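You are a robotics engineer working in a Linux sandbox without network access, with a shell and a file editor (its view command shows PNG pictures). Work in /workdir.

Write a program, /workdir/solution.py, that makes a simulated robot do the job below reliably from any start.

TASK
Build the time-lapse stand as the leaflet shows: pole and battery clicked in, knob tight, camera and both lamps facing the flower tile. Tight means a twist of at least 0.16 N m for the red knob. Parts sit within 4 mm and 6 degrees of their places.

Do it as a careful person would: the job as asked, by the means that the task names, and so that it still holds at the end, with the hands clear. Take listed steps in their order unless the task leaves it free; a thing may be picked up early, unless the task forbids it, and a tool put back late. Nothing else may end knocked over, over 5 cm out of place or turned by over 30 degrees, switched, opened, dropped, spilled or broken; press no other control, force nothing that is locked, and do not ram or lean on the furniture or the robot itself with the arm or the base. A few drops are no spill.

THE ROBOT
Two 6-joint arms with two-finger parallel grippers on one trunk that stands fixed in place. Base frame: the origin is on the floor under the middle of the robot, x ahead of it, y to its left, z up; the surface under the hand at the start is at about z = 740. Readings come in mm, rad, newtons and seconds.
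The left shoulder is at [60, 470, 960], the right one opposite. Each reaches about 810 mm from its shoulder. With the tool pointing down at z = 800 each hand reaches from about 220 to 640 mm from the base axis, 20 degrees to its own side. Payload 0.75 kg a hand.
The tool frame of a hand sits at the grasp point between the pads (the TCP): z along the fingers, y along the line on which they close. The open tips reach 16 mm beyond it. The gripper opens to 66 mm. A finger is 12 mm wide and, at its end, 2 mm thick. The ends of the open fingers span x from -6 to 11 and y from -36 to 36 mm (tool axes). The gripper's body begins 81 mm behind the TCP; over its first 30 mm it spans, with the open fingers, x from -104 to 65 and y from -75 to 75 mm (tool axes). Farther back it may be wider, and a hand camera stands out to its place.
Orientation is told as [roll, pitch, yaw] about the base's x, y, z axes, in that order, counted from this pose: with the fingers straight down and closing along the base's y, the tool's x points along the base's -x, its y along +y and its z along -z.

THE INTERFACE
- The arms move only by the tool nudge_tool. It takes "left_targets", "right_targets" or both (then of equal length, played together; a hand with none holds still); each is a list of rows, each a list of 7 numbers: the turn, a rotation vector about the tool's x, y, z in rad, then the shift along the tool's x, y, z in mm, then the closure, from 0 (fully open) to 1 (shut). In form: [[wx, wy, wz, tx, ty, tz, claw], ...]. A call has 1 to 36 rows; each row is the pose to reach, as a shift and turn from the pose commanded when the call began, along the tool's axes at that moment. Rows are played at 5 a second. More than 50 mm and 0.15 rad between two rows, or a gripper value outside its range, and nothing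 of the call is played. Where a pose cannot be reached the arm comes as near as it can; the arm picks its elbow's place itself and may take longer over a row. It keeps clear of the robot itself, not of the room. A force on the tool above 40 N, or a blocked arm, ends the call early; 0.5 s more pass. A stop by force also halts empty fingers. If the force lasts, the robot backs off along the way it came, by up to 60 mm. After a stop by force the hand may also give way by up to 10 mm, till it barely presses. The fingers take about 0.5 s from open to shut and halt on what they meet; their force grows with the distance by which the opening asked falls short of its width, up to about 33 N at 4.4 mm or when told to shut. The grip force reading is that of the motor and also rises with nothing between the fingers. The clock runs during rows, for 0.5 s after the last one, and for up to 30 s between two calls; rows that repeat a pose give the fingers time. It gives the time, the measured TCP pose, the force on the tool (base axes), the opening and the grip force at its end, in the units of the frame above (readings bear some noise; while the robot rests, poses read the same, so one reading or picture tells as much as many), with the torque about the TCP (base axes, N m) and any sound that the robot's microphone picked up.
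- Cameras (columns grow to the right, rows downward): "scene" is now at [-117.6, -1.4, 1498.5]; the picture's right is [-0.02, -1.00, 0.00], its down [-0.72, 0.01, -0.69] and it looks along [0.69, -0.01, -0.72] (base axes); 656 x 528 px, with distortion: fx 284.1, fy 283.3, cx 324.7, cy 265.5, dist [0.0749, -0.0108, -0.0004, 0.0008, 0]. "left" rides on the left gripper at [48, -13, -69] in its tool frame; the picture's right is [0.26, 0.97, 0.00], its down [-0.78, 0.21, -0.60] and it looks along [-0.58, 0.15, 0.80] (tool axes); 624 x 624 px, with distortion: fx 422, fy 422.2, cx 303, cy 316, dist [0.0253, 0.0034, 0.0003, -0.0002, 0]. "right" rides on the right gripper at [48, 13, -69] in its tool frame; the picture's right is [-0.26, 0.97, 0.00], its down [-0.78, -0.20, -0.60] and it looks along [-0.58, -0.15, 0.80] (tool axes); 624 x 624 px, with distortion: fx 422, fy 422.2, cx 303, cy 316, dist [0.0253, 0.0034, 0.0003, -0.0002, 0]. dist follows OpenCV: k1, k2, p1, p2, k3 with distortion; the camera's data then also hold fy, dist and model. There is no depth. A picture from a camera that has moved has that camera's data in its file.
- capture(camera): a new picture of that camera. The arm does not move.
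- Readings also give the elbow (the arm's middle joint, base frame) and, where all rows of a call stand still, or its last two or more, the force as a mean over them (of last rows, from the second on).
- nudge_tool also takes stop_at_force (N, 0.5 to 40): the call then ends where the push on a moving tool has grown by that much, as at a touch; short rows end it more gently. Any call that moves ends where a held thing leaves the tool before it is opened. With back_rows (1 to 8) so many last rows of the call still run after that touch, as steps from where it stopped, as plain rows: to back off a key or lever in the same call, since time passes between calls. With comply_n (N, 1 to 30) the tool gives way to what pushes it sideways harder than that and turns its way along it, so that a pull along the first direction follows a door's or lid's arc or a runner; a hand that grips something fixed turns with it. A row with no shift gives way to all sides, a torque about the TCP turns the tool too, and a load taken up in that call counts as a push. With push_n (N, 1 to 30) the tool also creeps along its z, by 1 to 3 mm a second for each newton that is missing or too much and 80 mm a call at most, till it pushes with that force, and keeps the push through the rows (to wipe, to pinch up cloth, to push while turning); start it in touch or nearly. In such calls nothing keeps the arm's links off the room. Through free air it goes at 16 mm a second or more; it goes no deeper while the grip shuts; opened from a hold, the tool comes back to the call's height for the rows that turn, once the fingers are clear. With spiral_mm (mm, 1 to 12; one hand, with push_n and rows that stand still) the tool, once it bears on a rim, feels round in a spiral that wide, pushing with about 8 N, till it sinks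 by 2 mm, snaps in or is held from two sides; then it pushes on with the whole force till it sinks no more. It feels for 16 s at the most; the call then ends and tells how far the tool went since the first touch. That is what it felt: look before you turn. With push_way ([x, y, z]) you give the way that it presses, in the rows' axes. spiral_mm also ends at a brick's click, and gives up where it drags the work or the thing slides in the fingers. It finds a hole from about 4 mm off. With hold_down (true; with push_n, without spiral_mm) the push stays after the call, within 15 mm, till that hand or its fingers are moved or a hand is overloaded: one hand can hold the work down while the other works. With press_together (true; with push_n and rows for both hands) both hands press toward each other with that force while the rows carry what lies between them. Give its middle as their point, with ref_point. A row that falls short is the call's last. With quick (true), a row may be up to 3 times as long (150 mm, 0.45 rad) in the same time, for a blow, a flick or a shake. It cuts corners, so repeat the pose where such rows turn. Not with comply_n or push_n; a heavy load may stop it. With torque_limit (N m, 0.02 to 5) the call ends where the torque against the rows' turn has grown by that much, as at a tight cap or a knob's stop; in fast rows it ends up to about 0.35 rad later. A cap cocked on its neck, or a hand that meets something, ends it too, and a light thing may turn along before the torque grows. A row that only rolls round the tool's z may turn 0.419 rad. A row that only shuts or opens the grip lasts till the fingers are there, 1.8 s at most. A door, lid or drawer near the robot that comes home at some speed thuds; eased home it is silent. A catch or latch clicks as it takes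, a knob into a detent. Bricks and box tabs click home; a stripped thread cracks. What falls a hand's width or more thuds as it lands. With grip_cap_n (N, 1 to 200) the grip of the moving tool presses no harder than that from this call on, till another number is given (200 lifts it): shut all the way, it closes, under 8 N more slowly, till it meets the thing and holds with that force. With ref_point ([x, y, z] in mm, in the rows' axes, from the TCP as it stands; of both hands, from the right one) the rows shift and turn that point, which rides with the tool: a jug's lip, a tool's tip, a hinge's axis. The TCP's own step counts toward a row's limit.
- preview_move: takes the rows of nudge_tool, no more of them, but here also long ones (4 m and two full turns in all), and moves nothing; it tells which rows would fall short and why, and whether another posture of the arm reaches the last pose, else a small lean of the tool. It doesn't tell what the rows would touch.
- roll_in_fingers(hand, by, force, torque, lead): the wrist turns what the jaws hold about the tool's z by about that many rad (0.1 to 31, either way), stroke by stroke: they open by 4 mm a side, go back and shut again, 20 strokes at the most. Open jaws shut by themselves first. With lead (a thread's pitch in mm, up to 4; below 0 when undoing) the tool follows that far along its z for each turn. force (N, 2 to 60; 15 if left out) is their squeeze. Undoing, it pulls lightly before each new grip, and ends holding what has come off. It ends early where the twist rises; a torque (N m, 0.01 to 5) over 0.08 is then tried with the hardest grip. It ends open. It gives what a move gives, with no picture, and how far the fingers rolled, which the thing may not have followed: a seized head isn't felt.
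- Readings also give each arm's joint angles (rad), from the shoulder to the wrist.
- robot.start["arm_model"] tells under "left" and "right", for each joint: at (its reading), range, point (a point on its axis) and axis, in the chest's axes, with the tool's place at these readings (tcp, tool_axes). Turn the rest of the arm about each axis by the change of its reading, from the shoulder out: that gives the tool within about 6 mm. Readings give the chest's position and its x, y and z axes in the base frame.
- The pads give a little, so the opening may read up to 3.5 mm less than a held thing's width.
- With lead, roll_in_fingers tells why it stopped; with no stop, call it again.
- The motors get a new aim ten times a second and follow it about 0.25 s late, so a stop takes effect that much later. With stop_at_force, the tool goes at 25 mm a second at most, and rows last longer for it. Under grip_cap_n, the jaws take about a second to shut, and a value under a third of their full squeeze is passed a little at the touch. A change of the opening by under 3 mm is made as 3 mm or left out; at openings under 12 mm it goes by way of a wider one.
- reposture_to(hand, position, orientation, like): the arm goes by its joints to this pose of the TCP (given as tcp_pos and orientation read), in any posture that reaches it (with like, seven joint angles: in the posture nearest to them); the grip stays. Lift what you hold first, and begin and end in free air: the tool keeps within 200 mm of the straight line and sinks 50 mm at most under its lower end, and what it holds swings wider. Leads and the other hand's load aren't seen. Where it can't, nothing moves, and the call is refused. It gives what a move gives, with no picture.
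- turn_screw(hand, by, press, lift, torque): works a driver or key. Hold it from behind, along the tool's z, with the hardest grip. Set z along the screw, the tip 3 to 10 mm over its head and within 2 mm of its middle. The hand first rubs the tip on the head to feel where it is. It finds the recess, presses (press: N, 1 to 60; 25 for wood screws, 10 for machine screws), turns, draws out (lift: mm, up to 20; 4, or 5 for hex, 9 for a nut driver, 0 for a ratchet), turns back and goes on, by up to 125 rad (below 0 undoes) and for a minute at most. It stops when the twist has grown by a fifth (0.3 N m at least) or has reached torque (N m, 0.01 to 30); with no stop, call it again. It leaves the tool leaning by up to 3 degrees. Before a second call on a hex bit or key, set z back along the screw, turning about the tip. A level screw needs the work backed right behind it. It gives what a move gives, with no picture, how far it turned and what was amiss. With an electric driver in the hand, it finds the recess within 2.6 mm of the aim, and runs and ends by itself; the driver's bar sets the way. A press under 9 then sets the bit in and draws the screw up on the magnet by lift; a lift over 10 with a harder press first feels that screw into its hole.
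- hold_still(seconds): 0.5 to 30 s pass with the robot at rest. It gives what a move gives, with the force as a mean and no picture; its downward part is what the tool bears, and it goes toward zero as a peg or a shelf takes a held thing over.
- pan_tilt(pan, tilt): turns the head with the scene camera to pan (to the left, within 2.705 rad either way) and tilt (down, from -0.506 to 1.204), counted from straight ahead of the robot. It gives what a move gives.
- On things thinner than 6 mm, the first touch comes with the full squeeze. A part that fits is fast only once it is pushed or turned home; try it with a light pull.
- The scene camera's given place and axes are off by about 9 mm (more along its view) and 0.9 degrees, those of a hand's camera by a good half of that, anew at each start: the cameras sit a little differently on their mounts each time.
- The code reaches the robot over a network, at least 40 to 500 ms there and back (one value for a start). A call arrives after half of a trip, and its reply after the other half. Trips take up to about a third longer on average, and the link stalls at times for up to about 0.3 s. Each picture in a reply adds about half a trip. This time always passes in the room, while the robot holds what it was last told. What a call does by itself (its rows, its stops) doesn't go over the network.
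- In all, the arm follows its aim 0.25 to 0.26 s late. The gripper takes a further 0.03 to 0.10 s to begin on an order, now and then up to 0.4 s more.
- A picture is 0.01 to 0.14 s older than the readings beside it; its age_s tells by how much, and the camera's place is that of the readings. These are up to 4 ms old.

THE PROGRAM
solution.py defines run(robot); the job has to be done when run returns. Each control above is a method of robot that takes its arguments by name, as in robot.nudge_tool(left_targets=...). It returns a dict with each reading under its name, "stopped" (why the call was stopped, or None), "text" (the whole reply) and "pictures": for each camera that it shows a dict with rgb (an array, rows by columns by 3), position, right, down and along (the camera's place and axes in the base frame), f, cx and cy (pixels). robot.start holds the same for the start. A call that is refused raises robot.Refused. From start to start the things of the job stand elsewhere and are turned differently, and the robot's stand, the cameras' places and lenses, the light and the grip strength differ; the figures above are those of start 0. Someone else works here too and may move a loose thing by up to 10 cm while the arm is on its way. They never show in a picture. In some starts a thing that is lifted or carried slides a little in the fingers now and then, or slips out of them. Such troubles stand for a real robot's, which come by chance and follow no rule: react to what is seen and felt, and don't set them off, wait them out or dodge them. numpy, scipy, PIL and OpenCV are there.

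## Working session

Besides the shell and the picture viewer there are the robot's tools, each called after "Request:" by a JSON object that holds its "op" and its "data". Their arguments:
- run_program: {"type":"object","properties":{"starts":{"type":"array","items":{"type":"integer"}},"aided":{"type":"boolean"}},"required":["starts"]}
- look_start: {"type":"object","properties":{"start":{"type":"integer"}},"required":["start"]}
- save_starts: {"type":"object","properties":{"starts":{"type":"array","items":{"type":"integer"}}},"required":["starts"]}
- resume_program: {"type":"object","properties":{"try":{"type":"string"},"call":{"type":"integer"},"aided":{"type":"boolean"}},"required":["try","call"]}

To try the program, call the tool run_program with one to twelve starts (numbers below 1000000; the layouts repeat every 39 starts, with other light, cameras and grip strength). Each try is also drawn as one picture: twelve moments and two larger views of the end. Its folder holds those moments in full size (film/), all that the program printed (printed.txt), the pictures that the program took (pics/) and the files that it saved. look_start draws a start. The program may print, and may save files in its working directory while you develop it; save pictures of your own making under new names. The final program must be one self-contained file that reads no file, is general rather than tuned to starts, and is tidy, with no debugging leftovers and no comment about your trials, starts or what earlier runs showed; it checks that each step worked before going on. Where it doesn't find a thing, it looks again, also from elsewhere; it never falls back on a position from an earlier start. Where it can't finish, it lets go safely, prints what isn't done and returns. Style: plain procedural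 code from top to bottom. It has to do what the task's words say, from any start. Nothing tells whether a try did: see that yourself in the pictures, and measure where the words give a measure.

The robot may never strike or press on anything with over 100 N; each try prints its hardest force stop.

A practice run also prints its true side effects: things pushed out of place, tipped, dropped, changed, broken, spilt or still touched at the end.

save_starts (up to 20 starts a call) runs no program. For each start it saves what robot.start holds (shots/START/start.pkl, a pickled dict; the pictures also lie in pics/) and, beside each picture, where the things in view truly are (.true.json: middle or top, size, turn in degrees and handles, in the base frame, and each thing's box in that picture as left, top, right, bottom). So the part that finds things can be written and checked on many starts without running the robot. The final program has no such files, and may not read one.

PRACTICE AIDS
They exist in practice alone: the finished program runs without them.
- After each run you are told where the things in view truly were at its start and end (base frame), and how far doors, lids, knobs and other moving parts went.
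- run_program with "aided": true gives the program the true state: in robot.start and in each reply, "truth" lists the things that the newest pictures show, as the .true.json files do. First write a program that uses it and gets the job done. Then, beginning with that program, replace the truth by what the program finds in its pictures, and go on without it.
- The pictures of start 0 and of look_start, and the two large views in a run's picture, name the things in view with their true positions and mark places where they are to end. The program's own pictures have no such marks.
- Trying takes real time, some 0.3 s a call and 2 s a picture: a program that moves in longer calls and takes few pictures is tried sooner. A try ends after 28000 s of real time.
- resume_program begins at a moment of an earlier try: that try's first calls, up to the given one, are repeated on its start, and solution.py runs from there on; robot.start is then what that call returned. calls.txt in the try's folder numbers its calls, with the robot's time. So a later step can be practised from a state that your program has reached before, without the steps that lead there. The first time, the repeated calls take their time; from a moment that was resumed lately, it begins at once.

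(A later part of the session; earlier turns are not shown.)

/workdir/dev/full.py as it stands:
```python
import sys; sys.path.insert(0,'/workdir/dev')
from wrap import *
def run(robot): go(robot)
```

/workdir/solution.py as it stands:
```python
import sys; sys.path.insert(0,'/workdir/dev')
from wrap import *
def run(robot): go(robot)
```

```bash
cd /workdir; cp dev/full.py solution.py; cat dev/wrap.py | head -120; cat dev/brief.sh
```

```text
"""development wrapper: call counter, checkpoints, truth diagnostics"""
import sys,pickle,os,time,glob,json; sys.path.insert(0,'/workdir/dev')
import sol
from sol import *
np.set_printoptions(precision=2,suppress=True,linewidth=180)
NAMES={'stand base':'base','flower tile':'tile','camera boom':'boom','counterweight':'weight','little camera':'camera','little lamp':'lamp','orange battery':'battery','square pole':'pole','red knob':'knob','pole and lamp board':'lamp board','boom and camera board':'boom board','camera stand leaflet':'leaflet'}
T0=time.time()
LOG=open('log.txt','a')
def log(*a): print('[%d]'%job.robot.n,*a,file=LOG,flush=True)
class Proxy:
    def __init__(s,r,n=0): s.r,s.n,s.start,s.Refused,s.truth=r,n,r.start,r.Refused,None
    def trace(s,*values):
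        out=[]; thing=None
        if values[0]=='CHECKPOINT': return checkpoint(str(s.n))
        for v in values:
            if isinstance(v,Record) and hasattr(v,'shape'): thing=v; v=where(v)
            elif isinstance(v,list) and v and isinstance(v[0],Record): v=show(v,thing)
            elif isinstance(v,float): v=round(v,2)
            out.append(fmt(v))
        log(*out)
    def __getattr__(s,k):
        def f(**a):
            out=getattr(s.r,k)(**a); s.n+=1
            if out.get('truth'): s.truth=out['truth']
            if k!='capture':
                extra=[l for l in out['text'].split('\n') if not l.split(':')[0].split(' ')[0].split('_')[0] in('left','right','time','chest','head','stops','') ]
                if extra or out.get('stopped'): log('   ',k,{x:y for x,y in a.items() if 'targets' not in x and x not in('push_way','position','orientation','like','hand')},'|',' / '.join(extra).replace('the commanded pose is now the measured one','').replace('tool went since the first touch','went')[:300])
            return out
        return f
def checkpoint(tag):
    d={k:v for k,v in vars(job).items() if k not in('robot','reading')}
    pickle.dump((job.robot.n,d),open('ck_%s.pkl'%tag,'wb')); log('checkpoint',tag,'cpu',int(time.process_time()),'wall',int(time.time()-T0),'sim',int(job.reading['time']))
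def restore(robot,path):
    n,d=pickle.load(open(path,'rb')); vars(job).update(d)
    for t in job.things: t.shape=SHAPES['base with pole' if t.name=='base' and any(vars(p).get('done') for p in job.things if p.name=='pole') else t.name]; vars(t).setdefault('failures',[]); vars(t).setdefault('moves',0); vars(t).setdefault('done',False); vars(t).setdefault('last',np.array([470.,0,740]))
    for a in job.arms: vars(a).setdefault('trim',np.zeros(6))
    job.catch=None
    for t in job.things: vars(t).setdefault('clicked',t.done and t.name in CATCHES)
    if robot is not None:
        job.robot=Proxy(robot,n)
        if 'left_tcp_pos' in robot.start: note(robot.start)
def begin(robot):
    job.robot, job.reading, job.random, job.things = Proxy(robot), robot.start, np.random.default_rng(0), []
    job.floor, job.back, job.catch = 925, 610, None
    job.centre, job.width = 0, 590
    job.arms = [make_arm('left',1), make_arm('right',-1)]
def go(robot,ck=None):
    import traceback
    try:
        if ck: restore(robot,ck); sol.finish(lambda:None)
        else: sol.run(Proxy(robot))
    except Exception: log('CRASH',traceback.format_exc()); raise
    log('END')
def where(t):
    return '%s %s yaw %.0f tilt %.0f'%(t.name,middle(t).round(),np.degrees(heading(t.pose)),np.degrees(tilt(t.pose))) if t.pose is not None else t.name+' NONE'
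def deg(x): return np.r_[np.degrees(x[:3]),x[3:]].round(1)
def state(arm,goal,tag):
    P=tool_pose(arm)@arm.grip
    log(tag,'off',deg(untwist(inv(goal)@P)),'F',arm.force,'w',arm.opening)
def fmt(v):
    if isinstance(v,float): return round(v,2)
    if isinstance(v,tuple): return ' '.join(str(fmt(x)) for x in v)
    if isinstance(v,np.ndarray): return deg(v) if v.shape==(6,) and np.abs(v[:3]).max()<1.6 else v.round(1)
    return v
def show(moves,t):
    g=grasps_of(t); o=[]; M=t.pose
    for m in moves:
        G=g.poses[m.grasp]; a=180-np.degrees(tilt(M@G)); M=m.place.pose; b=180-np.degrees(tilt(M@G))
        o.append('%s w%d z%d %d>%d to %s%s'%(m.arm.name[0],g.widths[m.grasp],G[2,3],a,b,M[:2,3].round(),'S' if m.place.holder else ''))
    return '; '.join(o)
import threading
def watchdog(seconds):
    def bite():
        import faulthandler; print('WATCHDOG',file=LOG,flush=True); faulthandler.dump_traceback(LOG); os._exit(3)
    global DOG
    if DOG: DOG.cancel()
    DOG=threading.Timer(seconds,bite); DOG.daemon=True; DOG.start()
DOG=None; watchdog(4200)
#!/bin/bash
# usage: brief.sh RUN : troubles (at most 14 a run) and the calls at which parts were done
for d in /workdir/runs/$1*; do echo "== $(basename $d) $(grep -E ' DONE | END|line up' $d/log.txt | sed -E 's/\[([0-9]+)\] DONE (\w+).*/\2:\1/; s/\[[0-9]+\] line up/lu/; s/  */ /g' | tr '\n' ' ')"
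grep -E "TROUBLE|CRASH|WATCH|NOT SEEN|Error|stopped in|leant|thud|crack|hardest" $d/log.txt | grep -v "torque grew\|it sank and\|snapp" | sed "s/  */ /g; s/(the readings are from after the stop)//; s/nudge_tool//" | cut -c1-${2:-130} | head -${3:-14}; done
```

Request:
{"op": "run_program", "data": {"starts": [56,58,59,60,61,62,63,64]}}

```text
start 56: the program ran to its end; ended at 1347 s after 693 calls; force stops 0; side effects: none; picture: runs/060_start56/film.png
truly, at the start (base frame, mm): stand base middle [481.0, -67.0, 763.0], turned 172.0 degrees; flower tile middle [286.0, -424.0, 754.0], turned -167.0 degrees; camera boom middle [368.0, -298.0, 765.0], turned -89.0 degrees; counterweight middle [507.0, 153.0, 756.0], turned -67.0 degrees; little camera middle [545.0, -302.0, 758.0], turned -54.0 degrees; little lamp middle [369.0, 222.0, 755.0], turned 82.0 degrees; little lamp middle [304.0, 146.0, 754.0], turned 175.0 degrees; orange battery middle [396.0, 98.0, 759.0], turned -167.0 degrees; square pole middle [478.0, 229.0, 833.0], turned -96.0 degrees; red knob middle [472.0, 278.0, 758.0], turned -1.0 degrees; pole and lamp board middle [404.0, 192.0, 750.0], turned -96.0 degrees; boom and camera board middle [366.0, -350.0, 748.0], turned -89.0 degrees
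truly, at the end (base frame, mm): stand base middle [361.0, -42.0, 763.0], turned -174.0 degrees; flower tile middle [357.0, -3.0, 768.0], turned 96.0 degrees; camera boom middle [365.0, -75.0, 919.0], turned -174.0 degrees; counterweight middle [374.0, -159.0, 920.0], turned -153.0 degrees; little camera middle [357.0, -3.0, 913.0], turned 6.0 degrees; little lamp middle [262.0, -12.0, 814.0], turned 96.0 degrees; little lamp middle [452.0, 7.0, 814.0], turned -84.0 degrees; orange battery middle [291.0, -115.0, 778.0], turned 6.0 degrees; square pole middle [368.0, -107.0, 847.0], turned -84.0 degrees; red knob middle [368.0, -107.0, 937.0], turned -69.0 degrees; boom and camera board middle [366.0, -350.0, 748.0], turned -89.0 degrees; pole and lamp board middle [403.0, 192.0, 750.0], turned -96.0 degrees
A step failed and is made good: no free way for the right arm.
A step failed and is made good: no free way for the right arm.
A step failed and is made good: the knob is not where it was.
The stand is built.

start 58: the program ran to its end; ended at 1117 s after 661 calls; force stops 0; side effects: none; picture: runs/060_start58/film.png
truly, at the start (base frame, mm): stand base middle [408.0, 10.0, 763.0], turned -88.0 degrees; flower tile middle [286.0, -360.0, 754.0], turned -8.0 degrees; camera boom middle [406.0, -225.0, 765.0], turned 103.0 degrees; counterweight middle [340.0, 310.0, 756.0], turned -81.0 degrees; little camera middle [550.0, -347.0, 758.0], turned 175.0 degrees; little lamp middle [492.0, 247.0, 754.0], turned 117.0 degrees; little lamp middle [323.0, 250.0, 753.0], turned -89.0 degrees; orange battery middle [398.0, 295.0, 764.0], turned -90.0 degrees; square pole middle [478.0, 295.0, 833.0], turned -90.0 degrees; red knob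 middle [345.0, 198.0, 758.0], turned 166.0 degrees; boom and camera board middle [380.0, -308.0, 748.0], turned -83.0 degrees; pole and lamp board middle [408.0, 250.0, 750.0], turned -90.0 degrees; camera stand leaflet middle [728.0, -15.0, 873.0], turned -94.0 degrees
truly, at the end (base frame, mm): stand base middle [316.0, -2.0, 763.0], turned -102.0 degrees; flower tile middle [277.0, 6.0, 768.0], turned -102.0 degrees; camera boom middle [348.0, -9.0, 919.0], turned -101.0 degrees; counterweight middle [431.0, -26.0, 921.0], turned 56.0 degrees; little camera middle [277.0, 5.0, 912.0], turned -101.0 degrees; little lamp middle [297.0, 100.0, 814.0], turned -12.0 degrees; little lamp middle [258.0, -87.0, 814.0], turned 169.0 degrees; orange battery middle [364.0, -92.0, 778.0], turned 79.0 degrees; square pole middle [380.0, -15.0, 847.0], turned 78.0 degrees; red knob middle [380.0, -15.0, 937.0], turned -101.0 degrees; boom and camera board middle [380.0, -308.0, 748.0], turned -83.0 degrees; pole and lamp board middle [407.0, 250.0, 750.0], turned -90.0 degrees
A step failed and is made good: no free way for the left arm.
A step failed and is made good: no free way for the left arm.
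The stand is built.

start 59: the program ran to its end; ended at 1650 s after 864 calls; force stops 0; side effects: none; picture: runs/060_start59/film.png
truly, at the start (base frame, mm): stand base middle [503.0, 38.0, 763.0], turned -90.0 degrees; flower tile middle [339.0, -290.0, 754.0], turned 21.0 degrees; camera boom middle [420.0, -156.0, 765.0], turned -91.0 degrees; counterweight middle [350.0, 368.0, 756.0], turned -167.0 degrees; little camera middle [529.0, -288.0, 765.0], turned -42.0 degrees; little lamp middle [526.0, 250.0, 800.0], turned -90.0 degrees; little lamp middle [419.0, 226.0, 753.0], turned -168.0 degrees; orange battery middle [472.0, 394.0, 759.0], turned -27.0 degrees; square pole middle [528.0, 345.0, 833.0], turned -90.0 degrees; red knob middle [373.0, 250.0, 758.0], turned -90.0 degrees; boom and camera board middle [416.0, -208.0, 748.0], turned -91.0 degrees; pole and lamp board middle [458.0, 300.0, 750.0], turned -90.0 degrees
truly, at the end (base frame, mm): stand base middle [358.0, 33.0, 763.0], turned -91.0 degrees; flower tile middle [318.0, 35.0, 768.0], turned -91.0 degrees; camera boom middle [390.0, 33.0, 919.0], turned -91.0 degrees; counterweight middle [474.0, 32.0, 920.0], turned 66.0 degrees; little camera middle [318.0, 34.0, 913.0], turned -91.0 degrees; little lamp middle [316.0, -61.0, 814.0], turned 179.0 degrees; little lamp middle [320.0, 130.0, 814.0], turned -1.0 degrees; orange battery middle [421.0, -46.0, 778.0], turned 89.0 degrees; square pole middle [423.0, 32.0, 847.0], turned -1.0 degrees; red knob middle [423.0, 32.0, 937.0], turned 51.0 degrees; pole and lamp board middle [457.0, 301.0, 750.0], turned -90.0 degrees; boom and camera board middle [416.0, -208.0, 748.0], turned -91.0 degrees
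A step failed and is made good: the right arm was stopped: stopped in row 7 (right hand): the held thing left the tool; the commanded pose is now the measured one.
A step failed and is made good: the left hand is blocked.
The stand is built.

start 60: the program ran to its end; ended at 1803 s after 1065 calls; force stops 0; side effects: none; picture: runs/060_start60/film.png
truly, at the start (base frame, mm): stand base middle [423.0, 45.0, 763.0], turned -90.0 degrees; flower tile middle [289.0, -241.0, 754.0], turned 95.0 degrees; camera boom middle [406.0, -169.0, 765.0], turned -93.0 degrees; counterweight middle [328.0, 391.0, 756.0], turned -3.0 degrees; little camera middle [581.0, -113.0, 758.0], turned 147.0 degrees; little lamp middle [476.0, 297.0, 755.0], turned 75.0 degrees; little lamp middle [388.0, 207.0, 752.0], turned -109.0 degrees; orange battery middle [418.0, 348.0, 759.0], turned -75.0 degrees; square pole middle [480.0, 349.0, 833.0], turned -93.0 degrees; red knob middle [300.0, 218.0, 758.0], turned -109.0 degrees; pole and lamp board middle [408.0, 307.0, 750.0], turned -93.0 degrees; boom and camera board middle [401.0, -220.0, 748.0], turned -93.0 degrees
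truly, at the end (base frame, mm): stand base middle [322.0, 55.0, 763.0], turned -90.0 degrees; flower tile middle [281.0, 56.0, 768.0], turned 90.0 degrees; camera boom middle [355.0, 56.0, 919.0], turned -90.0 degrees; counterweight middle [439.0, 56.0, 921.0], turned -146.0 degrees; little camera middle [282.0, 56.0, 912.0], turned 91.0 degrees; little lamp middle [282.0, -40.0, 814.0], turned 180.0 degrees; little lamp middle [282.0, 151.0, 814.0], turned 0.0 degrees; orange battery middle [387.0, -23.0, 778.0], turned 89.0 degrees; square pole middle [387.0, 55.0, 847.0], turned 178.0 degrees; red knob middle [387.0, 55.0, 937.0], turned -32.0 degrees; pole and lamp board middle [408.0, 307.0, 750.0], turned -93.0 degrees; boom and camera board middle [401.0, -220.0, 748.0], turned -93.0 degrees
A step failed and is made good: no free way for the left arm.
A step failed and is made good: no free way for the left arm.
A step failed and is made good: the tile would not go into its place.
The stand is built.

start 61: the program ran to its end; ended at 1358 s after 677 calls; force stops 0; side effects: none; picture: runs/060_start61/film.png
truly, at the start (base frame, mm): stand base middle [485.0, -90.0, 763.0], turned 173.0 degrees; flower tile middle [392.0, -412.0, 754.0], turned -29.0 degrees; camera boom middle [470.0, -281.0, 765.0], turned -83.0 degrees; counterweight middle [447.0, 80.0, 750.0], turned 32.0 degrees; little camera middle [587.0, -361.0, 765.0], turned -166.0 degrees; little lamp middle [514.0, 200.0, 755.0], turned -66.0 degrees; little lamp middle [446.0, 150.0, 800.0], turned -90.0 degrees; orange battery middle [448.0, 245.0, 764.0], turned -90.0 degrees; square pole middle [528.0, 245.0, 833.0], turned -90.0 degrees; red knob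 middle [391.0, 88.0, 754.0], turned -119.0 degrees; pole and lamp board middle [458.0, 200.0, 750.0], turned -90.0 degrees; boom and camera board middle [473.0, -333.0, 748.0], turned -83.0 degrees
truly, at the end (base frame, mm): stand base middle [387.0, -82.0, 763.0], turned -172.0 degrees; flower tile middle [380.0, -43.0, 768.0], turned -82.0 degrees; camera boom middle [391.0, -114.0, 919.0], turned -171.0 degrees; counterweight middle [404.0, -198.0, 920.0], turned -99.0 degrees; little camera middle [380.0, -43.0, 912.0], turned 9.0 degrees; little lamp middle [286.0, -57.0, 814.0], turned 98.0 degrees; little lamp middle [475.0, -28.0, 814.0], turned -81.0 degrees; orange battery middle [319.0, -158.0, 778.0], turned -172.0 degrees; square pole middle [396.0, -146.0, 847.0], turned -82.0 degrees; red knob middle [396.0, -146.0, 937.0], turned -52.0 degrees; boom and camera board middle [473.0, -333.0, 748.0], turned -83.0 degrees
A step failed and is made good: no free way for the right arm.
A step failed and is made good: no free way for the right arm.
A step failed and is made good: the fingers do not get round the knob.
A step failed and is made good: no free way for the right arm.
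The stand is built.

start 62: the program ran to its end; ended at 1477 s after 807 calls; force stops 0; side effects: none; picture: runs/060_start62/film.png
truly, at the start (base frame, mm): stand base middle [444.0, 34.0, 763.0], turned -91.0 degrees; flower tile middle [289.0, -295.0, 754.0], turned -88.0 degrees; camera boom middle [411.0, -163.0, 765.0], turned -90.0 degrees; counterweight middle [311.0, 388.0, 756.0], turned 17.0 degrees; little camera middle [589.0, -223.0, 758.0], turned 56.0 degrees; little lamp middle [510.0, 276.0, 752.0], turned 61.0 degrees; little lamp middle [422.0, 195.0, 754.0], turned -88.0 degrees; orange battery middle [413.0, 349.0, 759.0], turned 24.0 degrees; square pole middle [478.0, 345.0, 833.0], turned -90.0 degrees; red knob middle [323.0, 250.0, 758.0], turned -90.0 degrees; boom and camera board middle [408.0, -215.0, 748.0], turned -90.0 degrees; pole and lamp board middle [408.0, 300.0, 750.0], turned -90.0 degrees
truly, at the end (base frame, mm): stand base middle [293.0, 32.0, 763.0], turned -92.0 degrees; flower tile middle [254.0, 33.0, 768.0], turned 178.0 degrees; camera boom middle [326.0, 30.0, 919.0], turned -90.0 degrees; counterweight middle [410.0, 30.0, 920.0], turned 111.0 degrees; little camera middle [254.0, 31.0, 912.0], turned 90.0 degrees; little lamp middle [256.0, 128.0, 814.0], turned -2.0 degrees; little lamp middle [250.0, -62.0, 814.0], turned 178.0 degrees; orange battery middle [356.0, -48.0, 778.0], turned 88.0 degrees; square pole middle [358.0, 30.0, 847.0], turned 178.0 degrees; red knob middle [358.0, 30.0, 937.0], turned 27.0 degrees; pole and lamp board middle [408.0, 300.0, 750.0], turned -90.0 degrees; boom and camera board middle [408.0, -215.0, 748.0], turned -90.0 degrees
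A step failed and is made good: no hand can bring the pole to its place.
The stand is built.

start 63: the program ran to its end; ended at 1288 s after 611 calls; force stops 0; side effects: none; picture: runs/060_start63/film.png
truly, at the start (base frame, mm): stand base middle [430.0, -19.0, 763.0], turned -92.0 degrees; flower tile middle [305.0, -335.0, 754.0], turned 98.0 degrees; camera boom middle [394.0, -229.0, 765.0], turned -91.0 degrees; counterweight middle [322.0, 321.0, 756.0], turned -98.0 degrees; little camera middle [562.0, -222.0, 758.0], turned -110.0 degrees; little lamp middle [443.0, 258.0, 755.0], turned 80.0 degrees; little lamp middle [385.0, 182.0, 755.0], turned 87.0 degrees; orange battery middle [396.0, 311.0, 764.0], turned -98.0 degrees; square pole middle [475.0, 301.0, 833.0], turned -98.0 degrees; red knob middle [346.0, 251.0, 758.0], turned -7.0 degrees; boom and camera board middle [390.0, -281.0, 748.0], turned -91.0 degrees; pole and lamp board middle [400.0, 265.0, 750.0], turned -98.0 degrees
truly, at the end (base frame, mm): stand base middle [323.0, -20.0, 763.0], turned -102.0 degrees; flower tile middle [283.0, -13.0, 768.0], turned -12.0 degrees; camera boom middle [355.0, -27.0, 919.0], turned -102.0 degrees; counterweight middle [438.0, -45.0, 920.0], turned 101.0 degrees; little camera middle [285.0, -12.0, 913.0], turned -102.0 degrees; little lamp middle [304.0, 82.0, 814.0], turned -12.0 degrees; little lamp middle [263.0, -105.0, 814.0], turned 169.0 degrees; orange battery middle [370.0, -110.0, 779.0], turned -102.0 degrees; square pole middle [387.0, -34.0, 847.0], turned -12.0 degrees; red knob middle [387.0, -34.0, 937.0], turned 63.0 degrees; boom and camera board middle [390.0, -281.0, 748.0], turned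 -91.0 degrees; pole and lamp board middle [399.0, 266.0, 750.0], turned -98.0 degrees
A step failed and is made good: no free way for the left arm.
A step failed and is made good: no free way for the left arm.
The stand is built.

start 64: the program ran to its end; ended at 1511 s after 875 calls; force stops 0; side effects: none; picture: runs/060_start64/film.png
truly, at the start (base frame, mm): stand base middle [522.0, -59.0, 763.0], turned -84.0 degrees; flower tile middle [331.0, -424.0, 752.0], turned 112.0 degrees; camera boom middle [461.0, -263.0, 765.0], turned -90.0 degrees; counterweight middle [406.0, 290.0, 756.0], turned 156.0 degrees; little camera middle [616.0, -324.0, 758.0], turned 106.0 degrees; little lamp middle [358.0, 102.0, 749.0], turned -124.0 degrees; little lamp middle [462.0, 175.0, 800.0], turned -92.0 degrees; orange battery middle [486.0, 295.0, 759.0], turned 109.0 degrees; square pole middle [546.0, 268.0, 833.0], turned -92.0 degrees; red knob middle [398.0, 197.0, 758.0], turned -15.0 degrees; pole and lamp board middle [475.0, 225.0, 750.0], turned -92.0 degrees; boom and camera board middle [458.0, -315.0, 748.0], turned -90.0 degrees
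truly, at the end (base frame, mm): stand base middle [407.0, -79.0, 763.0], turned -93.0 degrees; flower tile middle [368.0, -76.0, 768.0], turned -3.0 degrees; camera boom middle [441.0, -82.0, 919.0], turned -93.0 degrees; counterweight middle [525.0, -85.0, 920.0], turned 19.0 degrees; little camera middle [368.0, -78.0, 913.0], turned 87.0 degrees; little lamp middle [374.0, 18.0, 814.0], turned -3.0 degrees; little lamp middle [362.0, -172.0, 814.0], turned 177.0 degrees; orange battery middle [468.0, -161.0, 778.0], turned -93.0 degrees; red knob middle [472.0, -83.0, 937.0], turned 87.0 degrees; boom and camera board middle [458.0, -315.0, 748.0], turned -90.0 degrees
A step failed and is made good: the right arm was stopped on its way: stopped in row 4 (right hand): the held thing left the tool; the commanded pose is now the measured one.
A step failed and is made good: the fingers do not get round the knob.
The stand is built.
```

```bash
cd /workdir; dev/brief.sh 060 170 16
```

```text
== 060_start56 battery:129 tile:167 lamp:248 lamp:298 pole:346 boom:378 knob:624 camera:650 weight:681 lu [0.4 0.2] [693] END 
[403] TROUBLE no free way for the right arm
[412] TROUBLE no free way for the right arm
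[422] TROUBLE the knob is not where it was
== 060_start58 battery:123 tile:158 lamp:218 lamp:274 pole:303 boom:335 knob:598 camera:622 weight:649 lu [0.9 1.3] [661] END 
[229] TROUBLE no free way for the left arm
[232] TROUBLE no free way for the left arm
== 060_start59 battery:218 tile:250 lamp:301 lamp:362 pole:448 boom:483 knob:784 camera:821 weight:855 lu [1.2 0.7] [864] END 
[122]  {} | stopped in row 7 (right hand): the held thing left the tool; 
[122] TROUBLE the right arm was stopped: stopped in row 7 (right hand): the held thing left the tool; the commanded pose is now the measured one
[592] TROUBLE the left hand is blocked
== 060_start60 battery:431 tile:663 lamp:719 lamp:747 pole:779 boom:807 knob:1000 camera:1026 weight:1054 lu [ 0.1 -1. ] [1065] END 
[111] TROUBLE no free way for the left arm
[160] TROUBLE no free way for the left arm
[624] TROUBLE the tile would not go into its place
== 060_start61 battery:139 tile:166 lamp:197 lamp:227 pole:270 boom:302 knob:559 camera:594 weight:653 lu [-6.3 -6.8] lu [0.5 0. ] [677] END 
[307] TROUBLE no free way for the right arm
[316] TROUBLE no free way for the right arm
[491] TROUBLE the fingers do not get round the knob
[621] TROUBLE no free way for the right arm
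== 060_start62 battery:214 tile:242 lamp:301 lamp:348 pole:518 boom:547 knob:737 camera:766 weight:798 lu [2.1 1.9] [807] END 
[421] TROUBLE no hand can bring the pole to its place
== 060_start63 battery:122 tile:151 lamp:206 lamp:261 pole:292 boom:321 knob:524 camera:549 weight:588 lu [3.5 3.5] lu [-0.1 -0.7] [611] END 
[217] TROUBLE no free way for the left arm
[220] TROUBLE no free way for the left arm
== 060_start64 battery:232 tile:286 lamp:348 lamp:375 pole:443 boom:472 knob:775 camera:802 weight:850 lu [6.6 6. ] lu [0.6 0.7] [875] END 
[114]  {} | stopped in row 3 (right hand): the held thing left the tool; 
[247]  {} | stopped in row 4 (right hand): the held thing left the tool; 
[247] TROUBLE the right arm was stopped on its way: stopped in row 4 (right hand): the held thing left the tool; the commanded pose is now the measured one
[719] TROUBLE the fingers do not get round the knob
```

View /workdir/runs/060_start64/film.png

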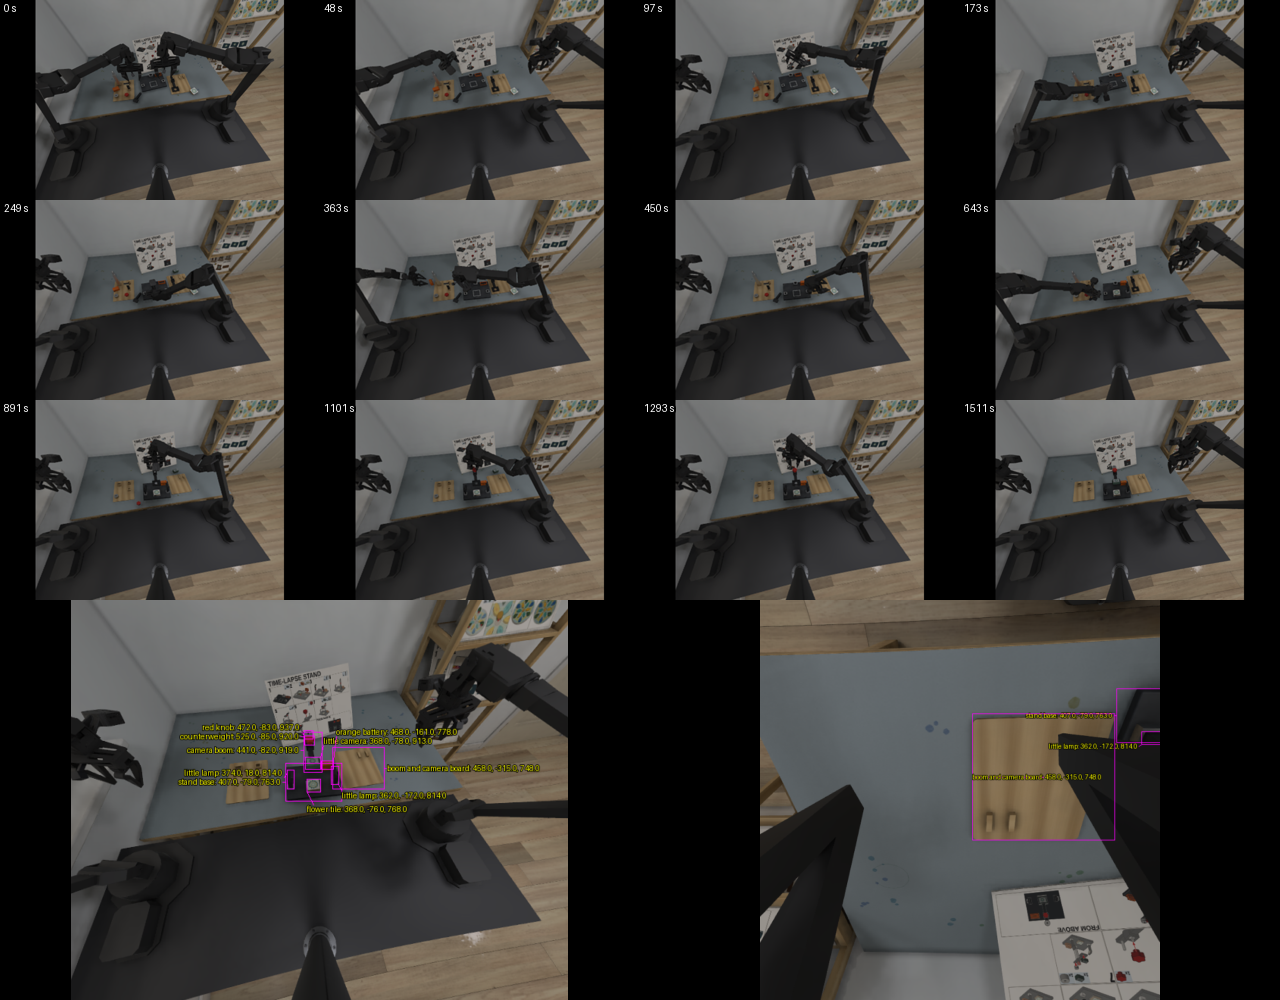

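```bash
cd /workdir; sed -n 400,800p dev/final_solution.py
```

```text
    for goal in path:
        for count in range(1, 400):
            q = np.linspace(start, goal, count + 1)
            ways = np.clip(arm.way + (q[1:] - start) / 0.002, -1, 1) * (not coasting)
            poses = commands_for(arm, q[1:], ways)
            moves = untwist(inv(np.r_[commands[-1][None], poses[:-1]]) @ poses)
            if (norm(moves[:, :3]).max() < 0.14 and norm(moves[:, 3:]).max() < 48 and np.abs(q[1] - q[0]).max() < 0.15
                    and norm(np.diff(chain(arm, q)[1][:, :3, 3], axis=0)).max() <= step):
                break
        commands += list(poses)
        start, arm.way = goal, ways[-1]
    arm.aim = start
    stopped = send(arm, np.array(commands[1:]), **options)
    if not stopped:
        arm.trim = np.clip(arm.trim + learn * (arm.aim - arm.q), -0.03, 0.03)
    return stopped


def glide(arm, *poses, step=15.0, **options):
    """Moves the tool through poses on straight lines."""
    line = []
    for start, M in zip((arm.goal, *poses), poses):
        x = untwist(M @ inv(start), start[:3, 3])
        line += list(between(start, M, int(max(norm(x[3:]) / step, norm(x[:3]) / (0.006 * step))) + 1))
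    path, margin = solve(arm, np.array(line))
    if margin.min() < -0.15:
        raise Trouble('the %s arm cannot follow a straight line there' % arm.name)
    arm.goal = poses[-1]
    if play(arm, path, step * 1.5, **options):
        raise Trouble('the %s arm was stopped: %s' % (arm.name, job.reading['stopped']))


def miss_at(arm, M, point):
    """The turn, and the shift of a point of the tool, that would bring the tool to M."""
    now = tool_pose(arm)
    return untwist(M @ inv(now), apply(now, point))


def run_up(arm, M, back):
    """A pose a shift back from M, raised if the shoulder would else move too little to overcome its friction."""
    q, start = solve(arm, np.array([M, shift(back) @ M]))[0]
    if abs(start[1] - q[1]) < 0.011:
        start[1] = q[1] - 0.014
    return tool_pose(arm, start)


def settle(arm, M, across, upright, back, tries):
    """Comes to M, always from the same side, till the tool is near enough. Gives the miss that is left."""
    for _ in range(tries):
        glide(arm, run_up(arm, M, back), M, learn=0.7)
        miss = miss_at(arm, M, np.zeros(3))
        if norm(miss[3:]) > (6 if arm.force[2] > 10 else 14):
            raise Trouble('the %s hand is blocked' % arm.name)
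        if norm(miss[3:5]) < across and abs(miss[5]) < upright and norm(miss[:3]) < across / 70:
            break
    return miss


def set_opening(arm, opening, **options):
    arm.claw = float(np.clip(1 - opening / OPEN, 0, 1))
    return send(arm, arm.command[None], **options)


def drop_command(arm):
    """Makes the measured pose the commanded one, for when it is not known what the robot aims at."""
    start_afresh(arm)
    position, orientation, like = (job.reading[arm.name + key] for key in ('_tcp_pos', '_orientation', '_joint angles'))
    with suppress(job.robot.Refused):
        note(job.robot.reposture_to(hand=arm.name, position=position, orientation=orientation, like=like))
    if job.reading['stopped']:
        start_afresh(arm)


def push_down(arm, force, seconds, **options):
    """Lets the tool sink till it pushes lightly, with this force."""
    send(arm, np.array([arm.command] * int(5 * seconds)), push_n=force, push_way=(-arm.command[2, :3]).tolist(),
         **options)


def bent_by(arm, q, force):
    """The joint angles to aim at so that the tool, held at q, pushes with this force."""
    return q + levers(arm, q, np.zeros(3)) @ force / STIFFNESS


def relax(arm, afresh=False):
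    """Takes the force off the tool where it stands."""
    if afresh or job.reading['stopped']:
        drop_command(arm)
    arm.goal, arm.trim = tool_pose(arm), np.zeros(6)
    play(arm, [arm.q], 10.0, coasting=True)


# ---------------------------------------------------------------- free space

HAND_BODY = np.r_[
    np.c_[grid([-22, 22], np.linspace(-75, 75, 9), [-82, -108]), [4] * 36],
    np.c_[grid([-102, -80, -60, -40], [-23, 0, 23], [-92, -135]), [4] * 24],
    np.c_[grid([-15, 15], [-20, 0, 20], [-78]), [3] * 6],
    [[0, 0, z, 38] for z in (-130, -165, -200)]]
HAND_CAMERA = np.c_[grid([43, 64], [-14, 0, 14], [-61, -84]), [3] * 12]
FINGER_SKIN = np.array([(-0.5 - 22.3 * u + a * (10 + 35 * u), 5.9 * u + b * (1.6 + 22.4 * u), 15.8 - 64.4 * u, 2 * u)
                        for u in (0, 0.08, 0.17, 0.28, 0.42, 0.6, 0.8, 1) for a in (0, 0.5, 1) for b in (0, 1)]
                       + [(x, y, -64, 2) for x in (-26, 27) for y in (6, 33)])


def hand_balls(arm, opening):
    """Balls (x, y, z, radius) that cover the hand, in the tool's frame."""
    finger = FINGER_SKIN + [0, opening / 2, 0, 0]
    return np.r_[finger, finger * [1, -1, 1, 1], HAND_BODY, HAND_CAMERA - [0, 13 * arm.side, 0, 0]]


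def limb_points(arm, q, tools):
    """Points along the forearm and the outer half of the upper arm."""
    elbow, wrist = chain(arm, q)[0], apply(tools, -HAND * Z)
    return np.stack([wrist + u * (elbow - wrist) for u in (0.2, 0.35, 0.5, 0.67, 0.83, 1)]
                    + [elbow + u * (arm.shoulder - elbow) for u in (0.25, 0.5)], -2)


def room_left(P, radii, ignore=(), each=False):
    """For each set of balls, or each ball, the least distance to the table, the room and the known things."""
    x, y, z = np.moveaxis(P, -1, 0)
    free = np.minimum.reduce([z - job.floor, np.maximum(x - 185, z - 845), np.maximum(job.back - x, z - 1030),
                              job.width - np.abs(y - job.centre), 860 - x]) - radii
    radii = np.broadcast_to(radii, free.shape)
    for thing in job.things:
        if thing.pose is None or thing in ignore:
            continue
        near = z - radii < apply(thing.pose, thing.shape.corners)[:, 2].max() + 30
        local = apply(inv(thing.pose), P[near])
        gap = norm(np.maximum(np.abs(local - thing.shape.middle) - thing.shape.half, 0))
        close = gap - radii[near] < 30
        gap[close] = np.maximum(outside(thing.shape, local[close]), np.where(gap[close] > 0, gap[close], -99))
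        free[near] = np.minimum(free[near], gap - radii[near])
    return np.minimum(free if each else free.min(-1), 30)


def clearance(arm, q, opening, ignore=(), load=None):
    """How far the arm, and the points of a load in the tool's frame, keep from everything at each of the joints q."""
    tools, balls = tool_pose(arm, q), hand_balls(arm, opening)
    if load is not None:
        balls = np.r_[balls, np.c_[load, np.zeros(len(load))]]
    hand, limbs = apply(tools, balls[:, :3]), limb_points(arm, q, tools)
    P, radii = np.concatenate([hand, limbs], 1), np.r_[balls[:, 3], [42] * limbs.shape[1]]
    free = room_left(P, radii, ignore)
    plain = balls[:, 3] < 10
    own = norm(hand[:, plain, None] - limbs[:, None, 1:3]).min((1, 2)) - 32
    stand = np.maximum(norm(hand[..., :2] - arm.shoulder[:2]) - 110, hand[..., 2] - 1030).min(1)
    return np.minimum.reduce([free, 2 * own, stand])


def apart(arm, q, other):
    """The distance between this arm at each of the joints q and the other arm where it stands."""
    def balls(a, joints):
        tools = tool_pose(a, joints)
        hand = np.array([[0, 0, -15.0], [0, 45, -80], [0, -45, -80], [-65, 0, -115], [30, 0, -85], [0, 0, -170]])
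        return np.concatenate([apply(tools, hand), limb_points(a, joints, tools)], -2)
    return norm(balls(arm, q)[:, :, None] - balls(other, other.q)).min((1, 2)) - 110


def other_arm(arm):
    return job.arms[arm is job.arms[0]]


def load_points(arm):
    if arm.held is None:
        return None
    return apply(arm.grip, np.r_[some(arm.held.shape.points, 70), some(arm.held.shape.corners, 24)])


def free_at(arm, q):
    """The clearance of the arm as it is, with what it holds, at each of the joints q."""
    return np.minimum(clearance(arm, q, arm.opening, [arm.held], load_points(arm)), apart(arm, q, other_arm(arm)))


def raised(arm, q):
    """Postures above q that can serve as way points."""
    M = tool_pose(arm, q)
    inward = unit((arm.shoulder - M[:3, 3]) * [1, 1, 0])
    moves = [up * Z + back * inward for up, back in ((40, 0), (90, 0), (90, 50), (160, 30), (230, 90))]
    above, margin = solve(arm, shift(moves + [-70 * M[:3, 2]]) @ M)
    return [q] + list(above[margin > -0.02])


def route(arm, goal):
    """A short way through joint readings to the goal that keeps clear of everything."""
    ends = np.array([arm.q, goal])
    end_points, end_room = tool_pose(arm, ends)[:, :3, 3], free_at(arm, ends)
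    weights = np.array([450, 450, 350, 130, 180, 110])
    known = {}

    def spare(a, b):
        key = tuple(np.r_[a, b])
        if key not in known:
            q = np.linspace(a, b, int(norm((b - a) * weights) / 14) + 2)
            from_ends = norm(tool_pose(arm, q)[:, None, :3, 3] - end_points)
            known[key] = (free_at(arm, q) - np.minimum((end_room + 0.25 * from_ends).min(1), 28)).min()
        return known[key]

    high = np.r_[(arm.q[0] + goal[0]) / 2, arm.rest[1:5], goal[5]]
    ways = [[arm.q, a] + via + [b, goal] for a in raised(arm, arm.q) for b in raised(arm, goal)
            for via in ([], [high], [arm.rest])]
    best, most = None, -12
    for way in sorted(ways, key=lambda w: norm(np.diff(w, axis=0) * weights).sum()):
        least = 0
        for a, b in zip(way, way[1:]):
            if least > most:
                least = min(least, spare(a, b))
        if least > most:
            best, most = way, least
        if most > -2:
            break
    if best is None:
        raise Trouble('no free way for the %s arm' % arm.name)
    return [b for a, b in zip(best, best[1:]) if np.abs(b - a).max() > 1e-9] or [goal]


def travel(arm, goal):
    """Takes the arm through free air to these joint readings."""
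    other = other_arm(arm)
    if apart(arm, np.linspace(arm.q, goal, 12), other).min() < 40 and np.abs(other.q - other.rest).max() > 0.1:
        park(other)
    way = route(arm, goal)
    arm.goal, arm.trim = tool_pose(arm, goal), np.zeros(6)
    stopped = play(arm, way, 28 if arm.held else 40, start=arm.q)
    if stopped:
        arm.goal = tool_pose(arm)
        raise Trouble('the %s arm was stopped on its way: %s' % (arm.name, stopped))


def park(arm):
    if np.abs(arm.q - arm.rest).max() > 0.1:
        arm.goal = tool_pose(arm, arm.rest)
        play(arm, route(arm, arm.rest), 40, start=arm.q)


# ---------------------------------------------------------------- measuring in pictures

def make_view(arm, picture):
    """A picture without lens distortion, with what the arm was doing when it was taken."""
    K = np.array([[picture['f'], 0, picture['cx']], [0, picture['fy'], picture['cy']], [0, 0, 1]])
    maps = cv2.initUndistortRectifyMap(K, np.array(picture['dist']), None, K, picture['rgb'].shape[1::-1], cv2.CV_32F)
    image = cv2.remap(picture['rgb'].astype(np.float32), *maps, cv2.INTER_LINEAR, borderMode=cv2.BORDER_REPLICATE)
    view = Record(arm=arm, K=K, image=cv2.GaussianBlur(image, (0, 0), 0.5), opening=arm.opening, maps={},
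                  q=joints_for(arm, camera_pose(picture) @ inv(arm.camera)))
    locate_view(view)
    return view


def locate_view(view):
    """Places the view by the arm's readings. Its slack is the covariance of that place, as a twist about pivot."""
    view.pose = tool_pose(view.arm, view.q) @ view.arm.mount
    view.pivot, view.slack = view.pose[:3, 3], np.diag(np.repeat(view.arm.doubt, 3) ** 2)


def snapshot(arm):
    view = make_view(arm, job.robot.capture(camera=arm.name)['pictures'][arm.name])
    arm.q = view.q
    return view


def project(view, C):
    """Pixels of points in the camera's frame."""
    return C[..., :2] / np.maximum(C[..., 2:], 1.0) * np.diag(view.K)[:2] + view.K[:2, 2]


def in_picture(view, pixels, border=4):
    return ((pixels > border) & (pixels < np.array(view.image.shape[1::-1]) - border - 1)).all(-1)


def sample(image, pixels):
    flat = pixels.astype(np.float32).reshape(len(pixels), -1, 2)
    values = [cv2.remap(image, part, None, cv2.INTER_LINEAR, borderMode=cv2.BORDER_REPLICATE)
              for part in np.split(flat, range(30000, len(flat), 30000))]
    return np.concatenate(values).reshape(pixels.shape[:-1] + image.shape[2:])


def blockers(view, ignore):
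    """The shapes that may hide something in this view, with their poses in the camera's frame."""
    return [(finger_shape(view.opening), inv(view.arm.mount))] + [
        (t.shape, inv(view.pose) @ t.pose) for t in job.things if t.pose is not None and t not in ignore]


def unhidden(C, shapes):
    """Which points in the camera's frame none of the shapes hides."""
    seen = np.ones(len(C), bool)
    for shape, M in shapes:
        middle, reach = apply(M, shape.middle), norm(shape.half)
        near = seen & (norm(np.cross(unit(C), middle)) < reach) & (norm(C) > norm(middle) - reach)
        if near.any():
            seen[near] = ~hidden(shape, inv(M)[:3, 3], apply(inv(M), C[near] - 4 * unit(C[near])), 0.7)
    return seen


def visible_edges(shape, M, view, shapes):
    """Points, directions and weights of the edges of a shape that show when it is at M in the camera's frame."""
    eye = inv(M)[:3, 3]
    ray = unit(eye - shape.points)
    front1, front2 = (shape.n1 * ray).sum(1) > 0, (shape.n2 * ray).sum(1) > 0
    outline = front1 != front2
    out, side = unit(shape.n1 + shape.n2), unit(np.cross(shape.along, ray))
    side *= np.sign((side * out).sum(1))[:, None]
    P = shape.points + shape.radius[:, None] * np.where(outline[:, None], side, out)
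    C = apply(M, P)
    shown = front1 & front2 & ~shape.smooth | outline & ~shape.hollow
    i = np.flatnonzero(shown & (C[:, 2] > 15) & in_picture(view, project(view, C))
                       & (np.abs((ray * shape.along).sum(1)) < 0.97))
    i = i[~hidden(shape, eye, P[i] + (0.25 + 0.45 * shape.radius[i, None]) * out[i])]
    i = i[unhidden(C[i], shapes)]
    weights = np.where(outline, 1, np.where(shape.radius > 1.1, 0.1, 0.6)) * np.where(shape.hollow, 0.3, 1)
    return P[i], shape.along[i], weights[i]


def edge_candidates(view, pixels, along, reach):
    """Offsets and strengths of the picture's edges across each pixel, and the directions across."""
    across = along[:, ::-1] * [1, -1]
    offsets = np.arange(-reach - 1, reach + 1.01, 0.5)
    profile = sample(view.image, pixels[:, None, None] + offsets[:, None, None] * across[:, None, None]
                     + np.array([[-1.5], [0], [1.5]]) * along[:, None, None]).mean(2)
    step = np.sqrt(((profile[:, 4:] - profile[:, :-4]) ** 2).mean(2))
    before, here, after = step[:, :-2], step[:, 1:-1], step[:, 2:]
    fine = np.clip(0.25 * (before - after) / np.minimum(before - 2 * here + after, -1e-6), -0.5, 0.5)
    step = step * 8 / np.sqrt((profile[:, 4:] + profile[:, :-4]).mean(2) / 2 + 8)
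    size = step[:, 1:-1]
    strength = size ** 2 / (size ** 2 + 25) * np.sqrt(size / np.maximum(step.max(1, keepdims=True), 1e-6))
    return offsets[3:-3] + fine, strength * ((here >= before) & (here > after)), across


def slack_at(view, centre, size):
    """The view's slack as a twist about centre. Blur makes a thing of this size seem nearer or farther, too."""
    offset = centre - view.pivot
    A = np.eye(6)
    A[3:, :3] = np.cross(np.eye(3), offset).T
    deeper = np.r_[0, 0, 0, offset] * norm(offset) / (1.3 * view.K[0, 0] * size) * (view.slack[0, 0] > 1e-8)
    return A @ view.slack @ A.T + np.outer(deeper, deeper)


def fit(shape, start, views, spread, ignore=(), blurs=(5, 3, 2, 1.2, 0.8), shapes=None):
    """Moves a shape from the pose start till its edges lie on those in the views.

    spread is how far it may be off, as a turn and a shift along the room's axes. Each view may be off by its slack.
    Gives the pose, the share of edges that were found (score), and for each view the pose that suits it best.
    """
    centre = apply(start, shape.middle)
    prior = np.diag(1 / np.array(spread, float) ** 2)
    x = np.zeros(6)
    parts = [Record(view=v, x=np.zeros(6), shapes=blockers(v, ignore) if shapes is None else shapes, score=0.0,
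                    tie=np.linalg.inv(slack_at(v, centre, norm(shape.half)))) for v in views]
    for width in blurs:
        for p in parts:
            p.blur = width * np.clip(240 / norm(centre - p.view.pivot), 1, 2.2)
            M = twist(p.x, centre) @ start
            local = inv(p.view.pose) @ M
            P, along, p.weights = visible_edges(shape, local, p.view, p.shapes)
            p.information = np.zeros((6, 6))
            if len(P) < 8:
                p.weights = p.weights[:0]
                continue
            C = apply(local, P)
            pixels = project(p.view, C)
            along = unit(project(p.view, apply(local, P + 0.3 * along)) - pixels)
            p.offsets, p.strength, across = edge_candidates(p.view, pixels, along, int(2.5 * p.blur + 1.5))
            push = p.view.K[0, 0] / C[:, 2:] * np.c_[across, -(across * C[:, :2]).sum(1) / C[:, 2]]
            push = push @ p.view.pose[:3, :3].T
            p.J = np.c_[np.cross(apply(M, P) - apply(M, shape.middle), push), push]
            p.offsets += (p.J @ p.x)[:, None]
        used = [p for p in parts if len(p.weights)]
        for _ in range(4):
            A, b = prior.copy(), np.zeros(6)
            for p in used:
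                match = p.strength * np.exp(-0.5 * ((p.offsets - (p.J @ p.x)[:, None]) / p.blur) ** 2)
                total = match.sum(1)
                weights = 0.3 / p.blur ** 2 * p.weights * total / (total + 0.15)
                p.information = p.J.T @ (weights[:, None] * p.J)
                p.pull = p.J.T @ (weights * (match * p.offsets).sum(1) / (total + 1e-9))
                p.covariance = np.linalg.inv(p.information + p.tie)
                p.score = p.weights @ np.minimum(1.5 * match.max(1), 1) / p.weights.sum()
                A += p.tie @ p.covariance @ p.information
                b += p.tie @ p.covariance @ p.pull
            x = np.linalg.solve(A, b)
            for p in parts:
                p.x = p.covariance @ (p.pull + p.tie @ x) if len(p.weights) else x
    for p in parts:
        p.pose, p.amount = twist(p.x, centre) @ start, p.weights.sum()
    amount = sum(p.amount for p in parts)
    return Record(pose=twist(x, centre) @ start, covariance=np.linalg.inv(A), parts=parts, amount=amount,
                  centre=centre + x[3:], score=sum(p.score * p.amount for p in parts) / (amount + 1e-9))


def edge_map(view, blur):
    """For twelve directions, how near each pixel is to an edge of that direction."""
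    if blur not in view.maps:
        image = cv2.GaussianBlur(np.sqrt(view.image + 8) * 16, (0, 0), 0.8)
        gx, gy = cv2.Sobel(image, cv2.CV_32F, 1, 0) / 4, cv2.Sobel(image, cv2.CV_32F, 0, 1) / 4
        xx, xy, yy = (gx * gx).mean(2), (gx * gy).mean(2), (gy * gy).mean(2)
        angle, strength = 0.5 * np.arctan2(2 * xy, xx - yy), (xx + yy) / (xx + yy + 25)
        disc = cv2.getStructuringElement(cv2.MORPH_ELLIPSE, (2 * blur + 1, 2 * blur + 1))
        layers = [cv2.GaussianBlur(cv2.dilate(strength * np.cos(angle - k * np.pi / 12) ** 16, disc), (0, 0),
                                   blur / 2 + 0.3) for k in range(12)]
        view.maps[blur] = np.array([layer - 0.7 * cv2.blur(layer, (41, 41)) for layer in layers], np.float16)
    return view.maps[blur]
```

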